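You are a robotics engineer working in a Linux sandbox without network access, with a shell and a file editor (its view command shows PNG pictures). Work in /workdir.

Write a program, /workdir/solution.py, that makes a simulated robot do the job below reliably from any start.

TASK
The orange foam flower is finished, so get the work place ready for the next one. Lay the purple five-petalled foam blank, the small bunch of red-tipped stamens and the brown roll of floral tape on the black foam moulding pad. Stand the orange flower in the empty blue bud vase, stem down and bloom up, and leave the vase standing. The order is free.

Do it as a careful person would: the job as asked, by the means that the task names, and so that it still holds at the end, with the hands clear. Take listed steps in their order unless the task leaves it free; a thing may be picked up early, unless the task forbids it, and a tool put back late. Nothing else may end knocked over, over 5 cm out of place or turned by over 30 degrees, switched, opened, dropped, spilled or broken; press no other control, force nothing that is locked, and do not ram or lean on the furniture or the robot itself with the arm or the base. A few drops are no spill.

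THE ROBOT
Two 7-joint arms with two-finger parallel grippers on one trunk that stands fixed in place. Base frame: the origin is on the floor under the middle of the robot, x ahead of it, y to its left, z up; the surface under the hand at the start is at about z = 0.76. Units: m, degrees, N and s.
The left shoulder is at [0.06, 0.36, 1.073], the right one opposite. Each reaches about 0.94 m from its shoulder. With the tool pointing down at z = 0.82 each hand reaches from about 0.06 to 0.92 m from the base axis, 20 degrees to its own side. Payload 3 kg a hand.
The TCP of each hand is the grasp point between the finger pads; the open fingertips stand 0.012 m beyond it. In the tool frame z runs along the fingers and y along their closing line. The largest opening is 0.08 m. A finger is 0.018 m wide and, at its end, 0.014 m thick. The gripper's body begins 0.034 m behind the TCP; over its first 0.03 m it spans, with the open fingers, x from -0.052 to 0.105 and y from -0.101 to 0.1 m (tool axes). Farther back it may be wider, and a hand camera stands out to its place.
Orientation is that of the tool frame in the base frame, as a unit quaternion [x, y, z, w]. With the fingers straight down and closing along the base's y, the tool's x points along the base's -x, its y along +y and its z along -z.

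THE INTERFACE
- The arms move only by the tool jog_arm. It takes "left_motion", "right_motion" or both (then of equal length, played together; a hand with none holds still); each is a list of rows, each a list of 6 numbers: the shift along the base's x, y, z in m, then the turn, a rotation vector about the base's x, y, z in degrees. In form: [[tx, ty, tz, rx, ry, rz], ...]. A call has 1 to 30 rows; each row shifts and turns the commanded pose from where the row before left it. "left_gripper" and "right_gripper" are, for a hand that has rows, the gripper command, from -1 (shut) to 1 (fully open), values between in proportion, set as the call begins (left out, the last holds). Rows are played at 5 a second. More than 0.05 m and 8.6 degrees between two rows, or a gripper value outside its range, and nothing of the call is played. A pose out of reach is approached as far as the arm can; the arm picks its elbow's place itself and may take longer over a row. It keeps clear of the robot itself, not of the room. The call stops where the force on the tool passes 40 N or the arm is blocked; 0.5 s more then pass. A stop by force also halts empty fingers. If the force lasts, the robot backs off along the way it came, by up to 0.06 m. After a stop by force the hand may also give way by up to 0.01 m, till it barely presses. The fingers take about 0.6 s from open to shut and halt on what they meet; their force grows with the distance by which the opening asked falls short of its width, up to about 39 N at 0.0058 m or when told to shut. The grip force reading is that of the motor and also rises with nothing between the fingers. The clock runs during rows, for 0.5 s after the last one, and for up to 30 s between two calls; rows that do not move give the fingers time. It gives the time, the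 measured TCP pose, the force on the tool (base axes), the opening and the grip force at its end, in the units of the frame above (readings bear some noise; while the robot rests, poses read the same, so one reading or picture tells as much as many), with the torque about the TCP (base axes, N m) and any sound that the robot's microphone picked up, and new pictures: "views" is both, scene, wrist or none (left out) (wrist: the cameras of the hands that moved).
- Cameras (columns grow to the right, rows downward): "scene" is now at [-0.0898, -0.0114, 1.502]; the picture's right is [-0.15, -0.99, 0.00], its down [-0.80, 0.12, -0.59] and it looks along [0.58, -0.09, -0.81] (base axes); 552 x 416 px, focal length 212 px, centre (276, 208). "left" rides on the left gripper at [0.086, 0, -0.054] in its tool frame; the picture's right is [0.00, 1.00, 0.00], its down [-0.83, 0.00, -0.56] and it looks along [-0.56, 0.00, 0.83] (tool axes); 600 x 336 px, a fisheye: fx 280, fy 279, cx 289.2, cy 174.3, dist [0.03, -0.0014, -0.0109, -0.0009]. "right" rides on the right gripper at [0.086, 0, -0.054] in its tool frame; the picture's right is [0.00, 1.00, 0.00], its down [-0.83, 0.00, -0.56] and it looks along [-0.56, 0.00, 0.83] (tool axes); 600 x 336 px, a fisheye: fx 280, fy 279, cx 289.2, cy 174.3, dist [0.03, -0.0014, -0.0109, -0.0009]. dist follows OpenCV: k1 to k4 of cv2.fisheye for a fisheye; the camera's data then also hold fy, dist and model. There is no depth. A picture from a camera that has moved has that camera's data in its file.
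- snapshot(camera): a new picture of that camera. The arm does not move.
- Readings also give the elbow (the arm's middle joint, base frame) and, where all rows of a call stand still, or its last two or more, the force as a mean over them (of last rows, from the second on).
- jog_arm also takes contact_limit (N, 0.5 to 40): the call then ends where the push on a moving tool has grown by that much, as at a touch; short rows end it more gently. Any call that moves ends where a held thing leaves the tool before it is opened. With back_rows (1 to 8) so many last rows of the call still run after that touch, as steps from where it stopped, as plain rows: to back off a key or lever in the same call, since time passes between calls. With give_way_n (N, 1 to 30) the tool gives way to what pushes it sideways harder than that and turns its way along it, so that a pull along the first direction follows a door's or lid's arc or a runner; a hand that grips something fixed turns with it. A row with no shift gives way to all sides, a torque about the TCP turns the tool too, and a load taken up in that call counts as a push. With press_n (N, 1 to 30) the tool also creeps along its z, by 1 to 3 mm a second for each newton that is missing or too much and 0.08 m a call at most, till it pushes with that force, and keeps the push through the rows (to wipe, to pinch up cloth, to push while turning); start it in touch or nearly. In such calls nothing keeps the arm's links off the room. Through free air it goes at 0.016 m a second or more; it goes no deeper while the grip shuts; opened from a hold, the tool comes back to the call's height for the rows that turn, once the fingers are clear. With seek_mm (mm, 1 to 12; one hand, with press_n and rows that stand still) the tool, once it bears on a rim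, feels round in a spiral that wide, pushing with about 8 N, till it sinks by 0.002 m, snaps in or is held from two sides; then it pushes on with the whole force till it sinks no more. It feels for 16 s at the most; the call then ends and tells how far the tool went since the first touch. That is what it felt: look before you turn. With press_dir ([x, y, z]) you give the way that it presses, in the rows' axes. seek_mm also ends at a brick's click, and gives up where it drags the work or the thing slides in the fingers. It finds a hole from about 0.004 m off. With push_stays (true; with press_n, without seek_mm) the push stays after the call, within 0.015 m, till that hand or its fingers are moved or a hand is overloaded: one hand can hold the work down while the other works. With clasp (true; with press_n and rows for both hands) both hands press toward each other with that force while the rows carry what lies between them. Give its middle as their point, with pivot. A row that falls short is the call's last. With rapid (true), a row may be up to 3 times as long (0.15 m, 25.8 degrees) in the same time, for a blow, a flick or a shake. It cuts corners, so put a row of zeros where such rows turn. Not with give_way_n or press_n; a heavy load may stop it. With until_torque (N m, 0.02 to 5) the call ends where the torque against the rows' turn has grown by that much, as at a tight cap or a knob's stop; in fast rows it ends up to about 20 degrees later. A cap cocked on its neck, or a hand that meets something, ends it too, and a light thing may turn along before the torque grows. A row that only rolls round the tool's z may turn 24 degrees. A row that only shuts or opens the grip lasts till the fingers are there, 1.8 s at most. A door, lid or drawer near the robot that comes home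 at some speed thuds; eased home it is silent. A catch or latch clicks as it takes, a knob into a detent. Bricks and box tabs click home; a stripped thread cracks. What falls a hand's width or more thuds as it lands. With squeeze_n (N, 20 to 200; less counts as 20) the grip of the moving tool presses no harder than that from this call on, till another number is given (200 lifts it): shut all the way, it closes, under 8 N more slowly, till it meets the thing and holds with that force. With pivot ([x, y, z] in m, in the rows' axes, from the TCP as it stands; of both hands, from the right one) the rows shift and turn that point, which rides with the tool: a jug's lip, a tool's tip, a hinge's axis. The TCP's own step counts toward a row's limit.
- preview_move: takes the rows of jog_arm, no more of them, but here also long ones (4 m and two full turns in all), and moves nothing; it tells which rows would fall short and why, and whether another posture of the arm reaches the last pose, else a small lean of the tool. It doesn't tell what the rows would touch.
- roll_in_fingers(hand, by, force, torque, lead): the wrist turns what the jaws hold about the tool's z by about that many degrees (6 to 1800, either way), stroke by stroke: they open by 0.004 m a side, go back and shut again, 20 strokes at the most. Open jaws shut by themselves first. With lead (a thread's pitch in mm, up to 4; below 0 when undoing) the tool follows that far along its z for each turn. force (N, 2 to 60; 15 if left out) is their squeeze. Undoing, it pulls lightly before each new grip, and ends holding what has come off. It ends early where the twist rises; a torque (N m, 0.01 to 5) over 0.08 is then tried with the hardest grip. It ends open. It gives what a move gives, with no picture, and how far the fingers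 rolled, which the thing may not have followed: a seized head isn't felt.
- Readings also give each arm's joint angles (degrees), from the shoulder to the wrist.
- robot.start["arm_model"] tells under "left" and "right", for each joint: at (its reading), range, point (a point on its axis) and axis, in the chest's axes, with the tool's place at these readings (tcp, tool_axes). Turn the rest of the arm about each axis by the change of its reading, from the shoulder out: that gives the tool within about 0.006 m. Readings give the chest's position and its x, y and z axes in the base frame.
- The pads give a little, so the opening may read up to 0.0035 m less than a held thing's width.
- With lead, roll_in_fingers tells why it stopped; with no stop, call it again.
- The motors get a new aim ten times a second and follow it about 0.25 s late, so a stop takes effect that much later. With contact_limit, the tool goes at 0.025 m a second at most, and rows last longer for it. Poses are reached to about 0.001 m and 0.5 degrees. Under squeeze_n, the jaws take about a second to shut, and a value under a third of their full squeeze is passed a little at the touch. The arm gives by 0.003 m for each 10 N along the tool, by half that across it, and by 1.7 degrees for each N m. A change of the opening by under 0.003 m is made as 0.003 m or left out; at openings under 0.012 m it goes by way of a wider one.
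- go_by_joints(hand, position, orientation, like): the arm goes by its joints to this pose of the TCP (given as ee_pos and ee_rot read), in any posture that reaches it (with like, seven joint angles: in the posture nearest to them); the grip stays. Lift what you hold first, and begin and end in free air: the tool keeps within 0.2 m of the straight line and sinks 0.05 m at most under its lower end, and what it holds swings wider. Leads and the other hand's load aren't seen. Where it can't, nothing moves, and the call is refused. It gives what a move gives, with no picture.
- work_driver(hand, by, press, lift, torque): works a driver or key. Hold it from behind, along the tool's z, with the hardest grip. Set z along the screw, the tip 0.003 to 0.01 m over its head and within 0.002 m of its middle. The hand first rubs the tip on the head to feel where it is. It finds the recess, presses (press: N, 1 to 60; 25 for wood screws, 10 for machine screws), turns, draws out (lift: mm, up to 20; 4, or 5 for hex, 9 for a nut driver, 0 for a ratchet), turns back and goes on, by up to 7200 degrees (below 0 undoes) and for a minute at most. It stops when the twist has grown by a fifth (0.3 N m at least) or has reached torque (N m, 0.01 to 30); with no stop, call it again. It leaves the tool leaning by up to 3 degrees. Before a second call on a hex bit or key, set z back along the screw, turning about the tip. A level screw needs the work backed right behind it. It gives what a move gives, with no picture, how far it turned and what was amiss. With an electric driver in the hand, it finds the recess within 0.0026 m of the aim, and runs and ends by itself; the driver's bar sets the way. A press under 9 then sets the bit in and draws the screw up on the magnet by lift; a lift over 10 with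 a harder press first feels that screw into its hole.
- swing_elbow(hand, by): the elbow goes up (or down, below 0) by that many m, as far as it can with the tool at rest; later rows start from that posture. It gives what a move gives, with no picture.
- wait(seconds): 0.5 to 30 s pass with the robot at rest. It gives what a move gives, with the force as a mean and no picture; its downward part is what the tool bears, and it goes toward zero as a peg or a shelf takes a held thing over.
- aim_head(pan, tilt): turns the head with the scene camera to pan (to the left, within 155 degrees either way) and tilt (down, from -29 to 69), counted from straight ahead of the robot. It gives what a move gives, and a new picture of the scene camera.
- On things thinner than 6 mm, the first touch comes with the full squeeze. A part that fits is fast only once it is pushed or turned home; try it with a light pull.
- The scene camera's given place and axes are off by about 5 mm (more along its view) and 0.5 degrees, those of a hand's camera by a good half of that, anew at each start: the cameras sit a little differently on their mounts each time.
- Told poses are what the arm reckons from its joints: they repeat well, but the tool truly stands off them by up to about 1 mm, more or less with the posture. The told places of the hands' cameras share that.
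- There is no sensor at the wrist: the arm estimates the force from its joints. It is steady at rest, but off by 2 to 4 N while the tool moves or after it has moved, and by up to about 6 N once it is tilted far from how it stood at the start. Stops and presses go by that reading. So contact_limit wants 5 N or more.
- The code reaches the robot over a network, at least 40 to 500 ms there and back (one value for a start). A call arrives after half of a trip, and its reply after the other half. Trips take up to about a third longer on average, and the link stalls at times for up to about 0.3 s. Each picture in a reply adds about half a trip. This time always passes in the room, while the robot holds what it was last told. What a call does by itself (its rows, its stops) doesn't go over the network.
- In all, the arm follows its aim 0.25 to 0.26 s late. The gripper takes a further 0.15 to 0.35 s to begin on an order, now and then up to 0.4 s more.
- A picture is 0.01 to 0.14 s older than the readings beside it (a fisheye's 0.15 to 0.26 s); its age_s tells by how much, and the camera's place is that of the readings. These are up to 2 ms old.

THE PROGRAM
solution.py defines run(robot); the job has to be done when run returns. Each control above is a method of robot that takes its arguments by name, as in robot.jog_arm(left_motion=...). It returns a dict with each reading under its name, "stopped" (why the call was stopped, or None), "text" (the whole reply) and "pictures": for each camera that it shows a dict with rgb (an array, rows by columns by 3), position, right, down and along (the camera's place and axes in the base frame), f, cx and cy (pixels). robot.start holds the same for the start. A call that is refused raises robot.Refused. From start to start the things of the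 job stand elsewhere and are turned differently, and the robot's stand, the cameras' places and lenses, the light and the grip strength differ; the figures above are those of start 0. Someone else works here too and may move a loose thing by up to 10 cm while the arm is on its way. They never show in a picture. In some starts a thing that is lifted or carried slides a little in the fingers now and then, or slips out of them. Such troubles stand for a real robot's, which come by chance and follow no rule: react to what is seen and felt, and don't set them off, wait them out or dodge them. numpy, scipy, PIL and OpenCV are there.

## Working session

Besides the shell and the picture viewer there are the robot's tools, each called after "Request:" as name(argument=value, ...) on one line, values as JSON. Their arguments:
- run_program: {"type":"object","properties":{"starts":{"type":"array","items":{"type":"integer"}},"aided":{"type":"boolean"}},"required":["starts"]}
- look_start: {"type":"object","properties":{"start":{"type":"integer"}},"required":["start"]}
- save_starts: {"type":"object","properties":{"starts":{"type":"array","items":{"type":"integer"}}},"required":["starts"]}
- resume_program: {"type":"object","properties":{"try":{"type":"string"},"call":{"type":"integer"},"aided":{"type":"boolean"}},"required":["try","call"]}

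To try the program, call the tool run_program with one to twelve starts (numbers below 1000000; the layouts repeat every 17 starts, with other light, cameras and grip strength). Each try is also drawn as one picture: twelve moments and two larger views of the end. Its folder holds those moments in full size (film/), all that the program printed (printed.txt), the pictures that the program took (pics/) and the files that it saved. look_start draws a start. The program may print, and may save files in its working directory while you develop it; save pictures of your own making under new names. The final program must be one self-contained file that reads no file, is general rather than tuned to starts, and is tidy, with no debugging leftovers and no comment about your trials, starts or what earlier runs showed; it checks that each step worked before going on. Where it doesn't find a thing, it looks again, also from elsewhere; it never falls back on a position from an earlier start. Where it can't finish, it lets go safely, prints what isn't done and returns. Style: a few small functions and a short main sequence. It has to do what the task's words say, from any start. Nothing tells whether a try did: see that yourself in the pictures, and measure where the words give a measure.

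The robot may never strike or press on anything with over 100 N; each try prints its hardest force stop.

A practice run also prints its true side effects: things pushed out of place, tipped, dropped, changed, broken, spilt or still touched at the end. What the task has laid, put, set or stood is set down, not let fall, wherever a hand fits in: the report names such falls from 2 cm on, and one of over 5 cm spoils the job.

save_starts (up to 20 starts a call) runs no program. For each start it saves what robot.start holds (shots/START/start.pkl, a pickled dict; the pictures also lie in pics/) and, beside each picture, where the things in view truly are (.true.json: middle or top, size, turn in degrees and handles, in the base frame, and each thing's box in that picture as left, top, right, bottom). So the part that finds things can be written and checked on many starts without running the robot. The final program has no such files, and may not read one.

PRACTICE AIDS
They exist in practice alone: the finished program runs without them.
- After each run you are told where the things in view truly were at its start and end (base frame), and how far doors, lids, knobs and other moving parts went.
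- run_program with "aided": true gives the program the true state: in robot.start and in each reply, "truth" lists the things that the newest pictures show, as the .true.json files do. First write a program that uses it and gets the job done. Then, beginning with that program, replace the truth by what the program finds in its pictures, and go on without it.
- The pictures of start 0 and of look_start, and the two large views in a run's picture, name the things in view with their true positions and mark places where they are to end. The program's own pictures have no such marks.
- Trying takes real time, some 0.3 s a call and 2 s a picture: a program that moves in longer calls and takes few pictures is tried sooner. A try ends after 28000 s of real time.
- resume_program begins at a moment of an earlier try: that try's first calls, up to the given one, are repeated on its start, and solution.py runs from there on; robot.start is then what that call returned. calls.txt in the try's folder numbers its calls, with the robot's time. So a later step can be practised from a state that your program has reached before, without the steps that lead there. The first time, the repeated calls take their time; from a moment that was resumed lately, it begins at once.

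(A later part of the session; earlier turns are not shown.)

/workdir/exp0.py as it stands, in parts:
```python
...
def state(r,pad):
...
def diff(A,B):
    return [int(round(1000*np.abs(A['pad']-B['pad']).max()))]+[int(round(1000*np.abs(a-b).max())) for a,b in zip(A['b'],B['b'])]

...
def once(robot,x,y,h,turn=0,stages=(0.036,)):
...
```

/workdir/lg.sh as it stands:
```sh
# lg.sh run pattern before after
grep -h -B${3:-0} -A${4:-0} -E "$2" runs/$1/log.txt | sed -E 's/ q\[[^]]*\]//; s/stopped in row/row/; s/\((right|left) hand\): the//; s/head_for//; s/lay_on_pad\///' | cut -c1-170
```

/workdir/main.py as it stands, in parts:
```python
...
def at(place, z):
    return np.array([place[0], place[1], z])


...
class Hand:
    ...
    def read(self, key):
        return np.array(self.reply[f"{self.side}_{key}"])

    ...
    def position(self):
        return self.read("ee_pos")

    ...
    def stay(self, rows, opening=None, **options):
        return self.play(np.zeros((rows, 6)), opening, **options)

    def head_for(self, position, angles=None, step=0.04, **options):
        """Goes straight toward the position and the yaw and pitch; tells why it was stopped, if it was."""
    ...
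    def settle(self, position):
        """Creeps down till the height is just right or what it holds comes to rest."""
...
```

```bash
cd /workdir && grep -E "^PIC|^   " runs/031_start106/log.txt | head -80; cat padm.py
```

```text
PIC 0 view_pad
   pad [0.7067, -0.0026, 5.1083] 0.95
PIC 1 view_pad
   pad [0.7063, -0.0026, 5.05] 0.97
   blank on the pad [0.7814, -0.0959, 0.0] 0.51
   stamens [0.7553, -0.0925, 184.7806] 0.15
   tape roll [0.761, 0.0313, 0.0] 0.12
   vase [0.7134, 0.17, 0.0] 0.88
   raised bloom [0.721, 0.1893, 0.0] 0.50
PIC 2 find
   purple blank [0.4987, -0.1021, 7.4375] 0.89
PIC 3 hover_over
   purple blank [0.4997, -0.1, 7.8638] 1.00
PIC 4 lay_on_pad
   pad [0.6952, -0.0026, 5.075] 0.85
PIC 5 view_pad
   pad [0.7073, -0.0031, 5.2125] 0.94
PIC 6 view_pad
   pad [0.7066, -0.0024, 5.0625] 0.97
   blank on the pad [0.6762, -0.0225, 0.0] 1.00
   stamens [0.6698, -0.0431, 135.6167] 0.40
   tape roll [0.7642, 0.0317, 0.0] 0.12
   vase [0.7138, 0.1703, 0.0] 0.89
   raised bloom [0.7203, 0.1941, 0.0] 0.50
PIC 7 find
   stamens [0.4334, -0.0026, 121.0] 0.66
PIC 8 hover_over
   stamens [0.4338, -0.0024, 122.2875] 0.75
PIC 9 lay_on_pad
   pad [0.6965, -0.0017, 5.175] 0.85
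PIC 10 view_pad
   pad [0.7046, -0.004, 4.95] 0.95
PIC 11 view_pad
   pad [0.7053, -0.0036, 5.075] 0.97
   blank on the pad [0.6752, -0.0232, 0.0] 1.00
   stamens [0.7452, -0.062, -140.9965] 0.99
   tape roll [0.7688, -0.0226, 0.0] 0.13
   vase [0.7124, 0.1689, 0.0] 0.89
   raised bloom [0.7186, 0.1854, 0.0] 0.50
PIC 12 find
   tape roll [0.3521, -0.072, 0.0] 0.92
PIC 13 hover_over
   tape roll [0.3541, -0.0704, 0.0] 0.94
PIC 14 lay_on_pad
   pad [0.7084, -0.0008, 5.825] 0.87
PIC 15 view_pad
   pad [0.7055, -0.0033, 5.2425] 0.93
PIC 16 view_pad
   pad [0.7073, -0.0024, 5.0625] 0.94
   blank on the pad [0.6762, -0.0224, 0.0] 1.00
   stamens [0.7524, -0.0629, -148.0317] 0.96
   tape roll [0.7339, -0.003, 0.0] 0.85
   vase [0.7146, 0.1701, 0.0] 0.88
   raised bloom [0.7196, 0.1942, 0.0] 0.50
   vase [0.7146, 0.1701, 0.0] 0.88
PIC 17 find
   flower [0.5655, 0.1758, -0.925] 0.94
PIC 18 hover_over
   flower [0.5669, 0.1752, -1.875] 0.89
PIC 19 side_views
PIC 20 side_views
   vase [0.7145, 0.1682, 0.0] 0.89
   stem_end [ 0.0011  0.0046 -0.125 ] grip [0.7153 0.1695 1.0224]
PIC 21 side_views
PIC 22 side_views
   vase [0.7132, 0.1675, 0.0] 0.91
   stem_end [-0.0007  0.0031 -0.125 ] grip [0.7127 0.1638 1.0224]
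PIC 23 side_views
PIC 24 side_views
   vase [0.7132, 0.1665, 0.0] 0.89
   stem_end [ 0.0002  0.0011 -0.125 ] grip [0.7138 0.1646 0.9673]
PIC 25 view_pad
   pad [0.7059, -0.0023, 5.315] 0.93
PIC 26 view_pad
   pad [0.7053, -0.0013, 5.4875] 0.94
   blank on the pad [0.675, -0.0217, 0.0] 1.00
   stamens [0.7512, -0.0616, -146.3625] 0.97
   tape roll [0.7326, -0.0024, 0.0] 0.85
   vase [0.712, 0.1706, 0.0] 0.88
   raised bloom [0.6893, 0.1478, 0.0] 1.00
# padm.py cols rundirs... : top-down rectified crop of the pad from each close view_pad picture
import sys,pickle,cv2,numpy as np,main as M
ims=[]
for d in sys.argv[2:]:
    last=d.endswith('!'); d=d.rstrip('!')
    D=pickle.load(open(d+'/data.pkl','rb')); sel=[i for i,x in enumerate(D) if x[0]=='view_pad' and (i+1==len(D) or D[i+1][0]!='view_pad')]
    for i in (sel[-1:] if last else sel):
        p=D[i][1]; c=D[i][3]+[0.05,0,0]
        X,Y=np.meshgrid(np.linspace(.11,-.11,170),np.linspace(.15,-.15,232),indexing='ij')
        P=np.stack([X+c[0],Y+c[1],0*X+.768],-1)
        im=np.stack([M.sample(p,p['rgb'][...,k].astype(float),P) for k in(2,1,0)],-1).astype(np.uint8).copy()
        t=f"{d.split('start')[1]}:{i}"; cv2.putText(im,t,(3,166),0,0.4,(0,0,0),3);cv2.putText(im,t,(3,166),0,0.4,(255,255,255),1); ims.append(im)
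cols=int(sys.argv[1])
while len(ims)%cols: ims.append(np.zeros_like(ims[0]))
cv2.imwrite('v/a.png',np.vstack([np.hstack(ims[i:i+cols]) for i in range(0,len(ims),cols)]))
```

```bash
cd /workdir && python3 - <<'E'
import pickle,cv2,numpy as np
D=pickle.load(open('runs/031_start106/data.pkl','rb'))
ims=[]
for i in (10,11,15,16):
    im=D[i][1]['rgb'][...,::-1]
    ims.append(cv2.resize(im[60:260,150:450],None,fx=2,fy=2,interpolation=cv2.INTER_CUBIC))
cv2.imwrite('v/a.png',np.vstack([np.hstack(ims[:2]),np.hstack(ims[2:])]))
E
cat runs/032_start106/printed.txt | head -30; cat runs/033_start106/printed.txt | head -30
```

```text
held [ 0.7166 -0.0762  0.7828] 0.0266 [([0.744, -0.074, 0.773], 94.0, 6, [0.768, 0.778])] 6653
open [ 0.7165 -0.0764  0.7827] 0.0357 [([0.744, -0.075, 0.771], 94.0, 3, [0.767, 0.775])] 6653
wait [ 0.7165 -0.0764  0.7827] 0.0357 [([0.744, -0.075, 0.771], 94.0, 3, [0.767, 0.775])] 6653
wait [ 0.7165 -0.0763  0.7827] 0.0357 [([0.744, -0.075, 0.771], 94.0, 3, [0.767, 0.775])] 6653
wait [ 0.7165 -0.0763  0.7827] 0.0357 [([0.744, -0.075, 0.771], 94.0, 3, [0.767, 0.775])] 6653
up [ 0.7165 -0.0763  0.8292] 0.0357 [([0.744, -0.075, 0.772], 94.0, 2, [0.768, 0.776])] 6653
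wait [ 0.7167 -0.0762  0.8297] 0.0357 [([0.744, -0.075, 0.772], 94.0, 2, [0.768, 0.776])] 6653
start [ 0.7166 -0.0762  0.7824] 0.0357 [([0.729, -0.053, 0.799], 107.0, 76, [0.765, 0.833])] 6653
up [ 0.7169 -0.076   0.8305] 0.0357 [([0.729, -0.053, 0.799], 107.0, 76, [0.765, 0.833])] 6653
high [ 0.7163 -0.0762  1.0499] 0.0357 [([0.729, -0.053, 0.799], 107.0, 76, [0.765, 0.833])] 6653
wait [ 0.7164 -0.0761  1.0498] 0.0357 [([0.729, -0.053, 0.799], 107.0, 76, [0.765, 0.833])] 6653
wait [ 0.7164 -0.0761  1.0498] 0.0357 [([0.729, -0.053, 0.799], 107.0, 76, [0.765, 0.833])] 6653
wait [ 0.7164 -0.0761  1.0498] 0.0357 [([0.729, -0.053, 0.799], 107.0, 76, [0.765, 0.833])] 6653
wait [ 0.7164 -0.0761  1.0498] 0.0357 [([0.729, -0.053, 0.799], 107.0, 76, [0.765, 0.833])] 6653
wait [ 0.7164 -0.0761  1.0498] 0.0357 [([0.729, -0.053, 0.799], 107.0, 76, [0.765, 0.833])] 6653
wait [ 0.7164 -0.0761  1.0498] 0.0357 [([0.729, -0.053, 0.799], 107.0, 76, [0.765, 0.833])] 6653
```

View /workdir/v/a.png

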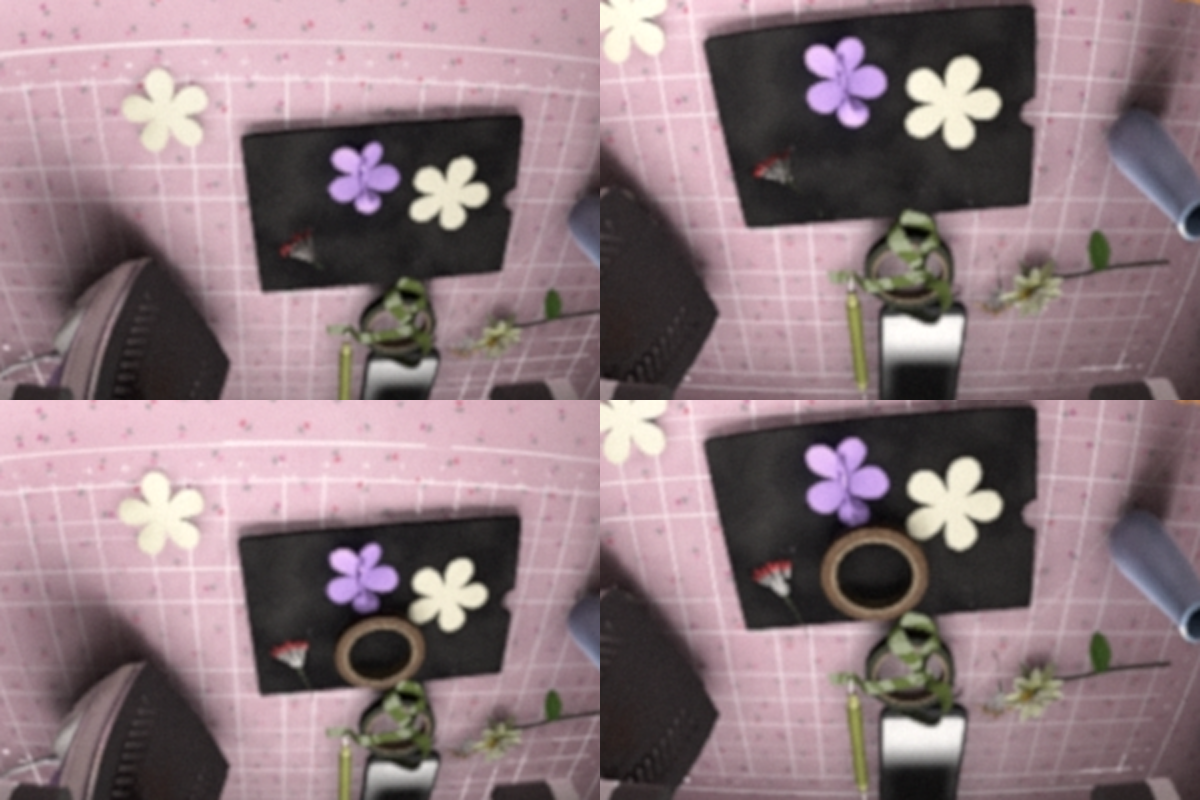

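```bash
cd /workdir && cat exp0.py; echo -----; cat exp.py; echo ----; for i in 020 021 022 023 024 025 026 027 028 029 030; do echo == $i; head -c 900 runs/${i}_start103/printed.txt | cut -c1-150 | head -6; done
```

```text
HANGS=[0.001,0.002,0.003,0.005]*6
def state(r,pad):
    S={}
    for x in r.get('truth') or []:
        if 'centre' not in x: continue
        C=np.array(x['centre'])
        if np.linalg.norm((C-pad)[:2])>0.11: continue
        if x['name']=='moulding pad': S['pad']=np.array(x['corners'])
        if x['name']=='foam flower blank': S.setdefault('b',[]).append(C[None])
        if x['name']=='stamen bunch': S['s']=np.r_[C,x['yaw']+90,x['tilt']]
    S['b']=sorted(S.get('b',[]),key=lambda c:c.mean(0)[1])
    return S
def diff(A,B):
    return [int(round(1000*np.abs(A['pad']-B['pad']).max()))]+[int(round(1000*np.abs(a-b).max())) for a,b in zip(A['b'],B['b'])]

def hz(S): return ''.join('%x'%min(15,max(0,int(round(1000*c[2]))-760)) for c in S['pad'])
def cycle(robot,plan):
    R=Hand(robot,'right'); out=[]
    try:
        r=robot.snapshot(camera='right'); pad=np.array([x for x in r['truth'] if x['name']=='moulding pad'][0]['centre']); F=state(r,pad)
        for x,y,h,turn in plan:
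            c=F['pad']; d=c[0]-c[3]; yaw=np.degrees(np.arctan2(d[1],d[0])); T=placed([x,y,0],at(c.mean(0),yaw),0)[0,0]
            R.head_for(at(T,0.80),(yaw+turn,0)); A=state(robot.snapshot(camera='right'),pad)
            R.head_for(at(T,0.78+h),step=0.003); z=R.position[2]; B=state(R.reply,pad)
            R.stay(4,0.036); R.stay(3); C=state(R.reply,pad)
            if 's' not in C or 's' not in B: out.append(f'{x,y,h} lost {diff(A,C)} {hz(C)}'); break
            line=f"{x,y,turn} z{z} {B['s'][2]}/{B['s'][4]:.0f} low{diff(A,B)} REL{diff(B,C)} {hz(C)} bunch{((C['s']-B['s'])*[1000,1000,1000,1,1]).round().astype(int).tolist()}"
            for k in range(3):
                s=C['s']; g=s[:3]+0.026*heading(s[3]); gy=(s[3]-yaw-turn+90)%180-90+yaw+turn
                if k or np.linalg.norm((g-R.position)[:2])>0.004: R.head_for(at(R.position,0.795),opening=0.04); R.head_for(at(g,0.795),(gy,0))
                R.head_for(at(g,0.7797-0.0005*k),(gy,0),step=0.002); R.stay(5,0.022); R.head_for(at(g,0.80),step=0.005); F=state(R.reply,pad)
                line+=f" | pick{diff(C,F)} {hz(F)} o{R.read('opening')}"; C=F
                if R.read('finger_force')>5 or 's' not in F: break
            out.append(line.replace(', ',','))
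            if R.read('finger_force')<5: break
    finally:
        open('out.txt','w').write('\n'.join(out)+'\n'); open('log.txt','w').write('\n'.join(_LOG)+'\n')

def once(robot,x,y,h,turn=0,stages=(0.036,)):
    R=Hand(robot,'right')
    r=robot.snapshot(camera='right'); pad=np.array([x for x in r['truth'] if x['name']=='moulding pad'][0]['centre']); A=state(r,pad)
    c=A['pad']; d=c[0]-c[3]; yaw=np.degrees(np.arctan2(d[1],d[0])); T=placed([x,y,0],at(c.mean(0),yaw),0)[0,0]
    R.head_for(at(T,0.80),(yaw+turn,0)); R.settle(at(T,0.78+h)); z=R.position[2]; B=state(R.reply,pad); line=f"RESULT n{len(_LOG)-1} {x:.4f} {y:.4f} z{z} {B['s'][2]}/{B['s'][4]:.0f} low{diff(A,B)}"
    for o in stages:
        R.stay(4,o); C=state(R.reply,pad)
        line+=f" | o{R.read('opening')} f{R.read('finger_force')} REL{diff(B,C)} {hz(C)} bunch{((C['s']-B['s'])*[1000,1000,1000,1,1]).round().astype(int).tolist() if 's' in C else None}"; B=C
    R.head_for(at(T,0.83)); R.stay(5); C=state(R.reply,pad); print(line,'up',diff(B,C))
    robot.aim_head(pan=150,tilt=-20)
-----
def run(robot):
    R=Hand(robot,'right'); P=R.position
    def show(tag,r):
        pad=np.array([x for x in r['truth'] if x['name']=='moulding pad'][0]['centre'])
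        x=[x for x in r['truth'] if x['name']=='stamen bunch' and abs(x['size'][1]-.064)<.002]
        print(tag,R.position,R.read('opening'),[(x['centre'],x['yaw'],x['tilt'],x['foot_top_z']) for x in x],hz(state(r,pad)))
    show('start',robot.start)
    R.head_for(at(P,0.83),step=0.02); show('up',R.reply)
    R.head_for(at(P,1.05)); show('high',R.reply)
    for k in range(6): R.reply=robot.wait(seconds=5); show('wait',R.reply)
----
== 020
hover [ 0.7664 -0.1255  0.8104] {'centre': [0.738, -0.127, 0.801], 'size': [0.029, 0.064, 0.006], 'yaw': -85.0, 'tilt': 5} [0.757, -0.053, 0.766]
z0.795 [ 0.7656 -0.1249  0.7946] {'centre': [0.738, -0.127, 0.785], 'size': [0.029, 0.064, 0.006], 'yaw': -85.0, 'tilt': 5} [0.757, -0.053, 0.766]
z0.789 [ 0.7668 -0.1256  0.7901] {'centre': [0.738, -0.128, 0.78], 'size': [0.029, 0.064, 0.006], 'yaw': -85.0, 'tilt': 5} [0.757, -0.053, 0.766]
z0.784 [ 0.7662 -0.1253  0.7837] {'centre': [0.738, -0.128, 0.774], 'size': [0.029, 0.064, 0.006], 'yaw': -85.0, 'tilt': 5} [0.757, -0.053, 0.766]
open [ 0.7663 -0.1255  0.7837] {'centre': [0.74, -0.124, 0.774], 'size': [0.029, 0.064, 0.006], 'yaw': -92.0, 'tilt': 8} [0.757, -0.054, 0.766]
up [ 0.7664 -0.1261  0.8301] {'centre': [0.74, -0.124, 0.774], 'size': [0.029, 0.064, 0.006], 'yaw': -92.0, 'tilt': 8} [0.757, -0.054, 0.766]
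== 021
== 022
== 023
== 024
RESULT 0.0151 -0.0692 z0.7837 0.774/4 low[0, 0, 0] REL[0, 0, 0] 6653 bunch[0, 1, -3, 0, -1] up [0, 0, 0]
== 025
RESULT 0.0200 -0.0656 z0.7841 0.775/5 low[0, 0, 0] REL[0, 5, 2] 6653 bunch[-1, 2, -3, 3, -1] up [0, 0, 0]
== 026
RESULT 0.0049 -0.0741 z0.7824 0.773/5 low[0, 0, 0] | o0.0266 f20.9 REL[0, 0, 0] 6653 bunch[0, 0, 0, 0, 0] | o0.0287 f0.0 REL[0, 0, 0] 6653 bunch[0, 2,
== 027
RESULT n5 0.0060 -0.0701 z0.7828 0.773/4 low[0, 0, 0] | o0.0367 f0.0 REL[0, 0, 0] 6653 bunch[0, 1, -2, 0, -1] up [0, 0, 0]
== 028
RESULT n5 0.0119 -0.0666 z0.7825 0.773/5 low[0, 0, 0] | o0.0367 f0.1 REL[0, 0, 0] 6653 bunch[0, 0, -2, 1, -3] up [0, 0, 0]
== 029
RESULT n4 0.0127 -0.0663 z0.7817 0.772/4 low[0, 0, 0] | o0.0367 f0.0 REL[0, 1, 0] 6653 bunch[0, 0, -1, 0, -2] up [0, 0, 0]
== 030
RESULT n1 0.0106 -0.0737 z0.7817 0.772/5 low[0, 0, 0] | o0.0367 f0.1 REL[0, 0, 0] 6653 bunch[0, 1, -1, -1, -3] up [0, 0, 0]
```

```bash
cd /workdir && python3 - <<'E'
import json,glob
f=sorted(glob.glob('shots/40/pics/*scene*.true.json'))[0]
J=json.load(open(f))
for t in J['things']:
    print(json.dumps(t)[:330])
E
ls runs/031_start106; sed -n 50,58p runs/031_start106/calls.txt | cut -c1-260
```

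```text
{"name": "floral tape roll", "centre": [0.495, -0.213, 0.766], "size": [0.065, 0.065, 0.012], "yaw": 146.0, "tilt": 0, "foot_top_z": [0.76, 0.772], "box": [263, 189, 279, 203]}
{"name": "moulding pad", "centre": [0.807, -0.153, 0.766], "corners": [[0.883, -0.244, 0.766], [0.863, -0.051, 0.766], [0.731, -0.064, 0.765], [0.751, -0.256, 0.763]], "top_z": 0.768, "box": [215, 138, 262, 167]}
{"name": "foam flower blank", "centre": [0.6, -0.25, 0.76], "corners": [[0.629, -0.242, 0.76], [0.575, -0.234, 0.76], [0.576, -0.269, 0.76], [0.613, -0.277, 0.76]], "top_z": 0.76, "own_corners": [[0.576, -0.269, 0.76], [0.61, -0.278, 0.76], [0.63, -0.245, 0.76], [0.601, -0.221, 0.76]], "lies_open": 1.0, "box": [265, 173, 278, 18
{"name": "stamen bunch", "centre": [0.535, -0.509, 0.763], "size": [0.029, 0.064, 0.006], "yaw": 122.0, "tilt": 2, "foot_top_z": [0.759, 0.767]}
{"name": "foam flower", "centre": [0.628, 0.023, 0.775], "size": [0.054, 0.048, 0.174], "yaw": -90.0, "tilt": 82, "foot_top_z": [0.736, 0.813], "box": [198, 168, 212, 204]}
{"name": "blue bud vase", "top": [0.825, 0.048, 0.768], "size": [0.018, 0.018], "yaw": -49.0}
{"name": "bud vase", "centre": [0.825, 0.048, 0.812], "size": [0.042, 0.042, 0.1], "yaw": -49.0, "tilt": 0, "foot_top_z": [0.762, 0.862], "box": [186, 140, 200, 163]}
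{"name": "foam leaf", "centre": [0.736, 0.21, 0.764], "corners": [[0.751, 0.237, 0.764], [0.742, 0.247, 0.764], [0.727, 0.174, 0.764], [0.729, 0.173, 0.764]], "top_z": 0.764, "own_corners": [[0.725, 0.234, 0.764], [0.721, 0.192, 0.764], [0.742, 0.188, 0.764], [0.755, 0.227, 0.764]], "lies_open": 1.0, "box": [152, 178, 169, 185]}
{"name": "blank tray", "centre": [0.775, 0.26, 0.767], "size": [0.24, 0.16, 0.014], "yaw": -90.0, "tilt": 0, "foot_top_z": [0.76, 0.774], "box": [117, 159, 178, 198]}
{"name": "foam leaf", "centre": [0.735, 0.312, 0.764], "corners": [[0.741, 0.275, 0.764], [0.731, 0.349, 0.764], [0.721, 0.339, 0.764], [0.739, 0.275, 0.764]], "top_z": 0.764, "own_corners": [[0.717, 0.33, 0.764], [0.727, 0.29, 0.764], [0.748, 0.293, 0.764], [0.747, 0.335, 0.764]], "lies_open": 1.0, "box": [126, 184, 145, 192]}
{"name": "foam flower blank", "centre": [0.811, 0.26, 0.764], "corners": [[0.84, 0.252, 0.764], [0.798, 0.287, 0.764], [0.781, 0.253, 0.764], [0.809, 0.23, 0.764]], "top_z": 0.764, "own_corners": [[0.781, 0.256, 0.764], [0.805, 0.231, 0.764], [0.839, 0.249, 0.764], [0.827, 0.284, 0.764]], "lies_open": 1.0, "box": [142, 168, 155,
{"name": "foam flower blank", "centre": [0.733, -0.305, 0.763], "corners": [[0.761, -0.316, 0.763], [0.723, -0.277, 0.763], [0.702, -0.309, 0.763], [0.728, -0.334, 0.763]], "top_z": 0.763, "own_corners": [[0.702, -0.306, 0.763], [0.724, -0.333, 0.763], [0.76, -0.319, 0.763], [0.752, -0.283, 0.763]], "lies_open": 1.0, "box": [268
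{"name": "foam flower blank", "centre": [0.791, -0.11, 0.769], "corners": [[0.812, -0.132, 0.769], [0.794, -0.081, 0.769], [0.764, -0.098, 0.769], [0.774, -0.134, 0.769]], "top_z": 0.769, "own_corners": [[0.764, -0.098, 0.769], [0.772, -0.132, 0.769], [0.81, -0.134, 0.769], [0.818, -0.097, 0.769]], "lies_open": 1.0, "box": [224,
{"name": "foam flower blank", "centre": [0.811, 0.334, 0.764], "corners": [[0.84, 0.341, 0.764], [0.813, 0.363, 0.764], [0.782, 0.343, 0.764], [0.797, 0.308, 0.764]], "top_z": 0.764, "own_corners": [[0.783, 0.346, 0.764], [0.791, 0.312, 0.764], [0.83, 0.31, 0.764], [0.837, 0.347, 0.764]], "lies_open": 1.0, "box": [123, 172, 136,
{"name": "ball tool", "centre": [0.923, 0.24, 0.77], "size": [0.011, 0.011, 0.147], "yaw": 90.0, "tilt": 90, "foot_top_z": [0.764, 0.775], "box": [135, 151, 167, 159]}
{"name": "finished foam flower", "centre": [0.923, 0.006, 0.773], "size": [0.138, 0.074, 0.024], "yaw": -90.0, "tilt": 1, "foot_top_z": [0.76, 0.787], "box": [187, 136, 214, 150]}
calls.txt
data.pkl
film
film.png
log.txt
pics
printed.txt
solution.py
50 65.3 s jog_arm
51 67.8 s jog_arm
52 69.5 s jog_arm
53 69.7 s snapshot
54 72.5 s jog_arm
55 74.4 s jog_arm
56 75.6 s jog_arm
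57 77.4 s jog_arm
58 81.0 s jog_arm
```

```bash
cd /workdir && python3 - <<'E'
import json,glob,collections
C=collections.Counter()
for f in glob.glob('shots/*/pics/*scene*.true.json'):
    for t in json.load(open(f))['things']:
        if t['name']=='moulding pad':
            c=sorted(t['corners'],key=lambda p:(p[0]>t['centre'][0],p[1]>t['centre'][1]))
            C[tuple(p[2] for p in c)+(t['centre'][2],t['top_z'])]+=1
print('nearR nearL farR farL'); print(C)
f=sorted(glob.glob('shots/40/pics/*scene*.true.json'))[0]
for t in json.load(open(f))['things'][14:]: print(json.dumps(t)[:200])
E
cat > exp.py <<'E'
def run(robot):
    import random
    u=random.SystemRandom().uniform
    once(robot,0.04+u(-.003,.003),0.035+u(-.005,.005),0.0065,turn=90)
E
cat main.py hook.py exp0.py exp.py > solution.py
```

```text
nearR nearL farR farL
Counter({(0.763, 0.765, 0.766, 0.766, 0.766, 0.768): 57})
{"name": "ball tool", "centre": [0.923, 0.24, 0.77], "size": [0.011, 0.011, 0.147], "yaw": 90.0, "tilt": 90, "foot_top_z": [0.764, 0.775], "box": [135, 151, 167, 159]}
{"name": "finished foam flower", "centre": [0.923, 0.006, 0.773], "size": [0.138, 0.074, 0.024], "yaw": -90.0, "tilt": 1, "foot_top_z": [0.76, 0.787], "box": [187, 136, 214, 150]}
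```

Request:
resume_program(try="019_start103", call=53, aided=true)

```text
start 103: the program ran to its end; ended at 96 s after 13 calls; force stops 0; side effects: none; picture: runs/034_start103/film.png
truly, at the start (base frame, m): floral tape roll middle [0.414, -0.097, 0.766], turned 2.0 degrees; moulding pad middle [0.757, -0.053, 0.766]; foam flower blank middle [0.55, -0.15, 0.76], its own corners [[0.526, -0.169, 0.76], [0.56, -0.178, 0.76], [0.58, -0.145, 0.76], [0.551, -0.121, 0.76]], 100% lying open; stamen bunch middle [0.579, -0.005, 0.763], turned -137.0 degrees; foam flower middle [0.578, 0.123, 0.775], turned -90.0 degrees; blue bud vase top [0.716, 0.134, 0.768], turned -19.0 degrees; foam flower blank middle [0.683, -0.205, 0.763], its own corners [[0.652, -0.206, 0.763], [0.674, -0.233, 0.763], [0.71, -0.219, 0.763], [0.702, -0.183, 0.763]], 100% lying open; foam flower blank middle [0.741, -0.01, 0.769], its own corners [[0.714, 0.002, 0.769], [0.722, -0.032, 0.769], [0.76, -0.034, 0.769], [0.768, 0.002, 0.769]], 100% lying open; foam leaf middle [0.686, 0.31, 0.764], its own corners [[0.675, 0.333, 0.764], [0.671, 0.292, 0.764], [0.692, 0.287, 0.764], [0.705, 0.327, 0.764]], 100% lying open; foam leaf middle [0.685, 0.412, 0.764], its own corners [[0.667, 0.43, 0.764], [0.677, 0.39, 0.764], [0.698, 0.392, 0.764], [0.697, 0.434, 0.764]], 100% lying open; iron middle [0.886, -0.286, 0.858], turned -63.0 degrees; cutting mat middle [0.825, -0.1, 0.761], turned -90.0 degrees; blank tray middle [0.725, 0.36, 0.767], turned -90.0 degrees; bud vase middle [0.716, 0.134, 0.812], turned -19.0 degrees; foam flower blank middle [0.761, 0.36, 0.764], its own corners [[0.731, 0.356, 0.764], [0.756, 0.331, 0.764], [0.789, 0.349, 0.764], [0.777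, 0.384, 0.764]], 100% lying open; foam flower blank middle [0.761, 0.434, 0.764], its own corners [[0.733, 0.446, 0.764], [0.741, 0.412, 0.764], [0.78, 0.41, 0.764], [0.787, 0.446, 0.764]], 100% lying open
truly, at the end (base frame, m): floral tape roll middle [0.414, -0.097, 0.766], turned 2.0 degrees; moulding pad middle [0.757, -0.053, 0.766]; foam flower blank middle [0.725, -0.074, 0.773], its own corners [[0.706, -0.092, 0.772], [0.737, -0.094, 0.775], [0.754, -0.072, 0.776], [0.724, -0.049, 0.777]], 92% lying open; stamen bunch middle [0.763, -0.128, 0.771], turned 11.0 degrees; foam flower middle [0.578, 0.123, 0.775], turned -90.0 degrees; blue bud vase top [0.716, 0.134, 0.768], turned -19.0 degrees; foam flower blank middle [0.741, -0.01, 0.769], its own corners [[0.714, 0.002, 0.769], [0.722, -0.032, 0.769], [0.76, -0.034, 0.769], [0.768, 0.002, 0.769]], 100% lying open; loose tape end middle [0.867, -0.032, 0.773], its own corners [[0.885, -0.088, 0.763], [0.898, -0.046, 0.774], [0.897, -0.045, 0.763], [0.874, -0.091, 0.763]], 93% lying open; floral tape roll middle [0.868, -0.031, 0.768], turned -90.0 degrees; cutting mat middle [0.825, -0.1, 0.761], turned -90.0 degrees; stamen bunch middle [0.884, 0.037, 0.766], turned -90.0 degrees; finished foam flower middle [0.873, 0.106, 0.773], turned -90.0 degrees; bud vase middle [0.716, 0.134, 0.812], turned -19.0 degrees; ball tool middle [0.945, -0.07, 0.768], turned -37.0 degrees; mobile phone middle [0.973, -0.018, 0.766], turned -90.0 degrees; foam flower blank middle [0.683, -0.205, 0.763], its own corners [[0.652, -0.206, 0.763], [0.674, -0.233, 0.763], [0.71, -0.219, 0.763], [0.702, -0.183, 0.763]], 100% lying open
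RESULT n7 0.0391 0.0384 z0.7859 0.771/0 low[0, 2, 0] | o0.0357 f0.1 REL[0, 0, 0] 6653 bunch[0, 0, 0, 0, 0] up [0, 0, 0]
```

```bash
cd /workdir && cat runs/034_start103/calls.txt | tail -14; sed -i 's/R.head_for(at(T,0.80),(yaw+turn,0)); R.settle/R.head_for(at(R.position,0.82)); R.head_for(at(T,0.82),(yaw+turn,0)); R.head_for(at(T,0.80)); R.settle/' exp0.py; sed -i "s/    robot.aim_head(pan=150,tilt=-20)/    print([l[l.find('STOP'):] for l in _LOG if 'STOP' in l]); robot.aim_head(pan=150,tilt=-20)/" exp0.py; cat main.py hook.py exp0.py exp.py > solution.py
```

```text
53 75.3 s snapshot
54 75.5 s snapshot
55 77.3 s jog_arm
56 83.3 s jog_arm
57 84.2 s jog_arm
58 85.0 s jog_arm
59 85.8 s jog_arm
60 86.7 s jog_arm
61 87.5 s jog_arm
62 88.5 s jog_arm
63 90.3 s jog_arm
64 91.4 s jog_arm
65 93.0 s jog_arm
66 95.9 s aim_head
```

Request:
resume_program(try="019_start103", call=53, aided=true)

```text
start 103: the program ran to its end; ended at 96 s after 15 calls; force stops 0; side effects: none; picture: runs/035_start103/film.png
truly, at the start (base frame, m): floral tape roll middle [0.414, -0.097, 0.766], turned 2.0 degrees; moulding pad middle [0.757, -0.053, 0.766]; foam flower blank middle [0.55, -0.15, 0.76], its own corners [[0.526, -0.169, 0.76], [0.56, -0.178, 0.76], [0.58, -0.145, 0.76], [0.551, -0.121, 0.76]], 100% lying open; stamen bunch middle [0.579, -0.005, 0.763], turned -137.0 degrees; foam flower middle [0.578, 0.123, 0.775], turned -90.0 degrees; blue bud vase top [0.716, 0.134, 0.768], turned -19.0 degrees; foam flower blank middle [0.683, -0.205, 0.763], its own corners [[0.652, -0.206, 0.763], [0.674, -0.233, 0.763], [0.71, -0.219, 0.763], [0.702, -0.183, 0.763]], 100% lying open; foam flower blank middle [0.741, -0.01, 0.769], its own corners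 [[0.714, 0.002, 0.769], [0.722, -0.032, 0.769], [0.76, -0.034, 0.769], [0.768, 0.002, 0.769]], 100% lying open; foam leaf middle [0.686, 0.31, 0.764], its own corners [[0.675, 0.333, 0.764], [0.671, 0.292, 0.764], [0.692, 0.287, 0.764], [0.705, 0.327, 0.764]], 100% lying open; foam leaf middle [0.685, 0.412, 0.764], its own corners [[0.667, 0.43, 0.764], [0.677, 0.39, 0.764], [0.698, 0.392, 0.764], [0.697, 0.434, 0.764]], 100% lying open; iron middle [0.886, -0.286, 0.858], turned -63.0 degrees; cutting mat middle [0.825, -0.1, 0.761], turned -90.0 degrees; blank tray middle [0.725, 0.36, 0.767], turned -90.0 degrees; bud vase middle [0.716, 0.134, 0.812], turned -19.0 degrees; foam flower blank middle [0.761, 0.36, 0.764], its own corners [[0.731, 0.356, 0.764], [0.756, 0.331, 0.764], [0.789, 0.349, 0.764], [0.777, 0.384, 0.764]], 100% lying open; foam flower blank middle [0.761, 0.434, 0.764], its own corners [[0.733, 0.446, 0.764], [0.741, 0.412, 0.764], [0.78, 0.41, 0.764], [0.787, 0.446, 0.764]], 100% lying open
truly, at the end (base frame, m): floral tape roll middle [0.414, -0.097, 0.766], turned 2.0 degrees; moulding pad middle [0.757, -0.053, 0.766]; foam flower blank middle [0.727, -0.074, 0.773], its own corners [[0.705, -0.09, 0.773], [0.736, -0.095, 0.774], [0.756, -0.075, 0.774], [0.728, -0.049, 0.775]], 93% lying open; stamen bunch middle [0.785, -0.047, 0.771], turned -3.0 degrees; foam flower middle [0.578, 0.123, 0.775], turned -90.0 degrees; blue bud vase top [0.716, 0.134, 0.768], turned -19.0 degrees; foam flower blank middle [0.744, -0.012, 0.769], its own corners [[0.718, 0.002, 0.769], [0.723, -0.033, 0.769], [0.761, -0.038, 0.769], [0.772, -0.002, 0.769]], 100% lying open; loose tape end middle [0.867, -0.032, 0.773], its own corners [[0.885,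 -0.088, 0.763], [0.898, -0.046, 0.774], [0.897, -0.045, 0.763], [0.874, -0.091, 0.763]], 93% lying open; floral tape roll middle [0.868, -0.031, 0.768], turned -90.0 degrees; cutting mat middle [0.825, -0.1, 0.761], turned -90.0 degrees; stamen bunch middle [0.884, 0.037, 0.766], turned -90.0 degrees; finished foam flower middle [0.873, 0.106, 0.773], turned -90.0 degrees; bud vase middle [0.716, 0.134, 0.812], turned -19.0 degrees; ball tool middle [0.945, -0.07, 0.768], turned -37.0 degrees; mobile phone middle [0.973, -0.018, 0.766], turned -90.0 degrees; foam flower blank middle [0.683, -0.205, 0.763], its own corners [[0.652, -0.206, 0.763], [0.674, -0.233, 0.763], [0.71, -0.219, 0.763], [0.702, -0.183, 0.763]], 100% lying open
RESULT n9 0.0391 0.0378 z0.7868 0.777/5 low[0, 0, 0] | o0.0367 f0.1 REL[0, 0, 0] 6653 bunch[0, 0, -6, -1, -3] up [0, 0, 3]
[]
```

```bash
cd /workdir && cat kick.py; python3 kick.py runs/01[3-9]* runs/031* 2>&1 | cut -c1-200 | tail -50
```

```text
# per run: movement of pad, purple and white blank between consecutive close pad views
import sys,glob,pickle,numpy as np,main as M,re
M.MODELS['w']=M.Model(72,0,[('not dark',M.arcs([0.008],[0])),('not dark',M.arcs([0.02,0.026],[0],np.r_[M.PETALS-3,M.PETALS+3])),('dark',np.vstack([M.arcs([0.026],[0],M.PETALS+36),M.arcs([0.034],[0],M.PETALS)]))])
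M.MODELS['p']=M.Model(72,0,[(c.replace('not dark','pink or purple'),x) for c,x in M.MODELS['w'].parts])
for d in sys.argv[1:]:
    D=pickle.load(open(d+'/data.pkl','rb'))
    sel=[i for i,x in enumerate(D) if x[0]=='view_pad' and (i+1==len(D) or D[i+1][0]!='view_pad')]
    prev=None; out=[]
    for i in sel[:7]:
        p=M.with_cues(D[i][1]); pad=M.locate([p],'pad',M.at(D[i][3]+[.05,0,0],0),0.06)
        if pad is None: out.append('nopad'); prev=None; continue
        w,_=M.best_match([p],'w',M.placed([-0.011,0.044,0],pad,0)[0,0],0.015,M.PAD_TOP); b,sb=M.best_match([p],'p',M.placed([-0.03,-0.018,0],pad,0)[0,0],0.02,M.PAD_TOP)
        on=''.join(n[0].upper() for n in M.SPOTS if M.best_match([p],'blank on the pad' if n=='purple blank' else n,pad,M.PAD_HALF-0.006,M.PAD_TOP)[1]>0.78)
        cur=(pad,w,b,on)
        if prev:
            f=lambda a,c,per:'%d/%d'%(1000*np.hypot(*(a-c)[:2]),abs((a[2]-c[2]+per/2)%per-per/2))
            new=''.join(sorted(set(on)-set(prev[3]))) or '-'
            out.append(f"{new}: pad{f(pad,prev[0],180)} w{f(w,prev[1],72)}"+(f" p{f(b,prev[2],72)}" if 'P' in prev[3] else ''))
        prev=cur
    print(d[5:],' | '.join(out))
013_start24 
013_start32 
014_start19 
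014_start20 
014_start32 
017_start43 P: pad0/0 w0/6 | -: pad0/0 w0/2 p0/1 | S: pad0/0 w0/7 p0/1 | T: pad0/0 w6/6 p1/1 | -: pad0/0 w0/2 p0/1 | -: pad0/0 w0/3 p0/0
017_start44 P: pad0/0 w0/1 | -: pad0/0 w0/1 p0/1 | -: pad0/0 w0/0 p0/4 | T: pad1/0 w0/1 p1/1 | -: pad0/0 w0/2 p2/8 | -: pad1/0 w0/1 p1/6
017_start48 P: pad0/0 w0/1 | S: pad1/0 w0/10 p1/0 | T: pad0/0 w1/2 p0/0 | -: pad0/0 w0/4 p2/0
017_start52 P: pad1/0 w0/0 | -: pad3/0 w4/10 p33/7 | -: pad0/0 w0/3 p1/0 | S: pad1/1 w1/1 p1/12 | T: pad13/2 w14/0 p10/6 | -: pad0/0 w0/0 p1/4
017_start59 P: pad6/0 w0/2 | T: pad0/0 w1/0 p0/1 | S: pad5/0 w1/0 p1/2 | -: pad1/0 w0/1 p1/1
017_start62 P: pad0/0 w0/4 | S: pad1/0 w1/0 p1/2 | T: pad1/0 w1/5 p0/0 | -: pad0/0 w0/1 p0/0 | -: pad0/0 w0/0 p0/1
Traceback (most recent call last):
  File "/workdir/kick.py", line 6, in <module>
    D=pickle.load(open(d+'/data.pkl','rb'))
                  ~~~~^^^^^^^^^^^^^^^^^^^^
FileNotFoundError: [Errno 2] No such file or directory: 'runs/018_start44/data.pkl'
```

```bash
cd /workdir && python3 kick.py runs/019* runs/031* 2>&1 | cut -c1-200 | tail -50; python3 - <<'E'
import pickle,cv2,numpy as np
D=pickle.load(open('/workdir/runs/031_start110/data.pkl','rb'))
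print([(i,x[0]) for i,x in enumerate(D)])
E
```

```text
019_start100 P: pad0/0 w0/6 | S: pad0/0 w0/2 p0/0 | T: pad0/0 w0/6 p0/5 | -: pad0/0 w0/7 p0/2
019_start101 P: pad0/0 w0/0 | S: pad1/0 w0/0 p1/3 | T: pad1/0 w0/1 p0/0 | -: pad1/0 w1/0 p0/2
019_start102 P: pad0/0 w0/3 | S: pad1/0 w0/2 p1/2 | -: pad3/2 w3/5 p3/4 | T: pad2/0 w1/0 p2/7 | -: pad0/0 w0/4 p0/2 | -: pad0/0 w1/3 p0/1
019_start103 P: pad1/0 w1/1 | -: pad12/12 w33/7 p28/6 | -: pad8/0 w3/2 p19/5 | -: pad1/0 w1/0 p2/3 | T: pad16/1 w32/1 p28/32 | -: pad1/0 w12/0 p1/0
019_start104 P: pad0/0 w0/2 | S: pad1/0 w1/0 p1/0 | T: pad1/0 w0/0 p0/0 | -: pad1/0 w0/0 p0/1
019_start105 P: pad0/0 w0/0 | S: pad1/0 w1/0 p2/0 | T: pad0/0 w3/4 p1/0 | -: pad0/0 w3/6 p1/1
031_start106 P: pad0/0 w1/9 | S: pad1/0 w2/1 p2/0 | T: pad2/0 w2/2 p0/0 | -: pad2/0 w1/0 p1/0
031_start107 P: pad0/0 w0/0 | S: pad0/0 w0/0 p0/2 | T: pad0/0 w1/2 p0/2 | -: pad0/0 w0/2 p0/1
031_start108 P: pad0/0 w0/8 | S: pad0/0 w0/7 p0/0 | T: pad0/0 w0/1 p2/0 | -: pad0/0 w0/0 p0/1
031_start109 P: pad0/0 w0/0 | S: pad0/0 w0/0 p0/0 | T: pad1/0 w0/6 p2/2 | -: pad0/0 w1/4 p1/5
031_start110 P: pad1/0 w0/0 | S: pad2/0 w2/0 p3/0 | T: pad2/0 w1/4 p0/1 | -: pad0/0 w1/0 p1/3
031_start111 P: pad2/0 w2/6 | S: pad1/0 w1/1 p0/2 | T: pad1/0 w1/5 p2/1 | -: pad0/0 w0/0 p0/1
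031_start112 P: pad0/0 w0/1 | S: pad0/0 w0/1 p0/0 | -: pad0/0 w0/0 p0/0 | T: pad1/0 w2/1 p3/0 | -: pad0/0 w0/1 p0/1
031_start113 P: pad2/0 w2/4 | S: pad1/0 w0/0 p0/2 | T: pad10/2 w11/0 p14/0 | -: pad1/0 w0/3 p0/0
[(0, 'view_pad'), (1, 'view_pad'), (2, 'find'), (3, 'hover_over'), (4, 'lay_on_pad'), (5, 'view_pad'), (6, 'view_pad'), (7, 'find'), (8, 'hover_over'), (9, 'lay_on_pad'), (10, 'view_pad'), (11, 'view_pad'), (12, 'find'), (13, 'hover_over'), (14, 'lay_on_pad'), (15, 'view_pad'), (16, 'view_pad'), (17, 'find'), (18, 'hover_over'), (19, 'side_views'), (20, 'side_views'), (21, 'side_views'), (22, 'side_views'), (23, 'side_views'), (24, 'side_views'), (25, 'side_views'), (26, 'side_views'), (27, 'view_pad'), (28, 'view_pad')]
```

```bash
cd /workdir && for i in 021 022 023; do echo == $i; cut -c1-210 runs/${i}_start103/out.txt | head -14; done; python3 - <<'E'
import pickle,cv2,numpy as np
for run in ('017_start52','017_start59'):
    D=pickle.load(open(f'/workdir/runs/{run}/data.pkl','rb'))
    for i,x in enumerate(D):
        if x[0]=='view_pad' and x[2]:
            print(run,i,[[c[2] for c in t['corners']] for t in x[2] if t['name']=='moulding pad'])
E
```

```text
== 021
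h0.001 z0.781 held z0.772 t5.0 low[0, 0, 0] rel[2, 3, 4] bunch[1, 3, 0, -5, -1] | down[0, 0, 0] grip[3, 2, 28] up[0, 1, 29] o0.0213
== 022
far [ 0.7966 -0.1259  0.7848] F[-0.8  0.4  3.5] o0.0266 [0, 1, 0] s[ 0.768 -0.128  0.775  4.     5.   ]
far [ 0.7965 -0.1256  0.7817] F[ 1.2 -0.4  1.1] o0.0266 [0, 2, 0] s[ 0.768 -0.127  0.772  4.     5.   ]
far [ 0.7962 -0.1253  0.7811] F[-0.1 -0.5  2.4] o0.0266 [0, 0, 0] s[ 0.768 -0.127  0.771  4.     5.   ]
far [ 0.7963 -0.1253  0.781 ] F[ 0.2 -0.5  4. ] o0.0266 [0, 0, 0] s[ 0.768 -0.127  0.771  4.     4.   ]
orig [ 0.7664 -0.1251  0.7832] F[ 1.8 -2.   2. ] o0.0266 [0, 1, 29] s[ 0.738 -0.127  0.774  4.     4.   ]
dy0.003 [ 0.7662 -0.1226  0.7844] F[-0.1 -0.9  0.6] o0.0266 [0, 0, 0] s[ 0.738 -0.124  0.775  4.     5.   ]
dy0.006 [ 0.7662 -0.1195  0.7834] F[ 0.2 -1.2  0.8] o0.0266 [0, 0, 0] s[ 0.738 -0.121  0.774  4.     4.   ]
dy0.009 [ 0.7663 -0.1162  0.7848] F[ 1.2 -1.7  0. ] o0.0266 [0, 0, 0] s[ 0.738 -0.118  0.775  4.     5.   ]
dy0.012 [ 0.7666 -0.1135  0.7838] F[ 1.3 -0.1  0.7] o0.0266 [0, 0, 0] s[ 0.738 -0.115  0.774  4.     4.   ]
far [ 0.7965 -0.1256  0.7838] F[-0.1  0.   2.9] o0.0266 [0, 0, 0] s[ 0.768 -0.128  0.774  5.     5.   ]
open [ 0.7964 -0.1255  0.7836] F[-0.2 -0.1  2.7] o0.0367 [0, 1, 27] s[ 0.768 -0.127  0.773  4.    13.   ]
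up [ 0.7966 -0.1254  0.8298] F[ 1.1 -1.2 -0.6] o0.0367 [0, 1, 29] s[ 0.768 -0.127  0.773  4.    13.   ]
== 023
(0.02,-0.06,0) z0.7813 0.772/5 low[0,0,0] REL[3,1,1] 6653 bunch[0,2,-1,1,-3] | pick[5,4,5] 6653 o0.0266
(0.02,-0.06,0) z0.7838 0.774/3 low[0,0,0] REL[0,0,0] 6653 bunch[1,-1,-2,3,-1] | pick[17,13,8] 6656 o0.0231 | pick[14,11,11] 6656 o0.021 | pick[19,18,14] 6656 o0.0203
017_start52 0 [[0.766, 0.766, 0.765, 0.763]]
017_start52 1 [[0.766, 0.766, 0.765, 0.763]]
017_start52 5 [[0.766, 0.766, 0.765, 0.763]]
017_start52 6 [[0.766, 0.766, 0.765, 0.763]]
017_start52 13 [[0.766, 0.766, 0.765, 0.763]]
017_start52 14 [[0.766, 0.766, 0.765, 0.763]]
017_start52 17 [[0.766, 0.766, 0.765, 0.763]]
017_start52 18 [[0.766, 0.766, 0.765, 0.763]]
017_start52 22 [[0.766, 0.766, 0.765, 0.763]]
017_start52 23 [[0.766, 0.766, 0.765, 0.763]]
017_start52 27 [[0.766, 0.766, 0.765, 0.763]]
017_start52 28 [[0.766, 0.766, 0.765, 0.763]]
017_start52 37 [[0.766, 0.766, 0.765, 0.763]]
017_start52 38 [[0.766, 0.766, 0.765, 0.763]]
017_start52 45 [[0.766, 0.766, 0.765, 0.763]]
017_start52 46 [[0.766, 0.766, 0.765, 0.763]]
017_start52 53 [[0.766, 0.766, 0.765, 0.763]]
017_start52 54 [[0.766, 0.766, 0.765, 0.763]]
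017_start52 60 [[0.766, 0.766, 0.765, 0.763]]
017_start52 61 [[0.766, 0.766, 0.765, 0.763]]
017_start52 67 [[0.766, 0.766, 0.765, 0.763]]
017_start52 68 [[0.766, 0.766, 0.765, 0.763]]
017_start52 75 [[0.766, 0.766, 0.765, 0.763]]
017_start52 76 [[0.766, 0.766, 0.765, 0.763]]
017_start52 83 [[0.766, 0.766, 0.765, 0.763]]
017_start52 84 [[0.766, 0.766, 0.765, 0.763]]
017_start52 90 [[0.768, 0.768, 0.769, 0.766]]
017_start52 91 [[0.768, 0.768, 0.769, 0.766]]
017_start52 97 [[0.767, 0.768, 0.769, 0.766]]
017_start52 98 [[0.767, 0.768, 0.769, 0.766]]
017_start59 0 [[0.766, 0.766, 0.765, 0.763]]
017_start59 1 [[0.766, 0.766, 0.765, 0.763]]
017_start59 5 [[0.766, 0.766, 0.765, 0.763]]
017_start59 6 [[0.766, 0.766, 0.765, 0.763]]
017_start59 10 [[0.766, 0.766, 0.765, 0.763]]
017_start59 11 [[0.766, 0.766, 0.765, 0.763]]
017_start59 15 [[0.766, 0.766, 0.765, 0.763]]
017_start59 16 [[0.766, 0.766, 0.765, 0.763]]
017_start59 23 [[0.766, 0.766, 0.765, 0.763]]
017_start59 24 [[0.766, 0.766, 0.765, 0.763]]
```

```bash
cd /workdir && sh lg.sh 031_start113 "let_go" 7 1 | sed -n 20,30p; cat > exp.py <<'E'
def run(robot):
    R=Hand(robot,'right'); out=[]
    def st(r):
        S=state(r,pad); t=[x for x in r['truth'] if x['name']=='floral tape roll' and abs(x['size'][0]-.065)<.002 and np.linalg.norm((np.array(x['centre'])-pad)[:2])<0.09]
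        S['t']=np.r_[t[0]['centre'],t[0]['tilt']]; return S
    def d(A,B): return diff(A,B)+[int(round(1000*np.abs(A['s']-B['s'])[:3].max())) if 's' in A and 's' in B else -1]
    try:
        r=robot.snapshot(camera='right'); pad=np.array([x for x in r['truth'] if x['name']=='moulding pad'][0]['centre'])
        P=R.position; z0=0.784
        for k,h in enumerate([0.0]+[0.0005,0.004,-0.001,0.002]*10):
            A=st(robot.snapshot(camera='right') if k==0 else R.reply)
            R.settle(at(P,z0+h)); z=R.position[2]; B=st(R.reply)
            R.stay(5,0.018); C=st(R.reply)
            R.settle(at(P,z0)); z0=R.position[2]; D=st(R.reply); R.stay(5,0); E=st(R.reply); R.head_for(at(P,0.792),step=0.004); F=st(R.reply)
            out.append(f"h{h} z{z} t{B['t'][2]}/{B['t'][3]:.0f} low{d(A,B)} REL{d(B,C)} wait{d(C,D)} grip{d(D,E)} up{d(E,F)} o{R.read('opening')}".replace(', ',','))
            z0=float(np.clip(z0,0.7835,0.7845))
    finally:
        open('out.txt','w').write('\n'.join(out)+'\n')
    robot.aim_head(pan=150,tilt=-20)
E
cat main.py hook.py exp0.py exp.py > solution.py; sed -n 80,86p runs/031_start113/calls.txt
```

```text
--
107 r grip/stay [0.5474, -0.2128, 0.7735] a[0. 5.] F[0.6, -2.1, 1.2] o0.0079 42.0  
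108 r move/ [0.5458, -0.2127, 0.8094] a[-0.  5.] F[1.5, -1.0, -0.4] o0.0079 41.6  
110 r move/ [0.6306, -0.1903, 0.8104] a[4. 5.] F[-0.6, -2.3, 1.9] o0.0079 41.6  
111 r move/ [0.8392, -0.1899, 0.8099] a[5. 5.] F[0.2, -1.4, 0.4] o0.0079 42.1  
PIC 15 lay_on_pad
   pad [0.8104, -0.1531, 6.8] 0.76
114 r settle/ [0.8389, -0.1911, 0.784] a[5. 5.] F[0.5, -1.7, 1.1] o0.0079 41.6  
116 r let_go/stay [0.839, -0.1912, 0.784] a[5. 5.] F[0.1, -1.0, 0.1] o0.0178 0.2  
117 r move/ [0.8395, -0.1907, 0.8292] a[5. 5.] F[0.6, 0.4, 0.5] o0.0178 0.2  
--
80 109.5 s jog_arm
81 111.3 s jog_arm
82 111.4 s snapshot
83 114.1 s jog_arm
84 115.7 s jog_arm
85 116.9 s jog_arm
86 118.7 s jog_arm
```

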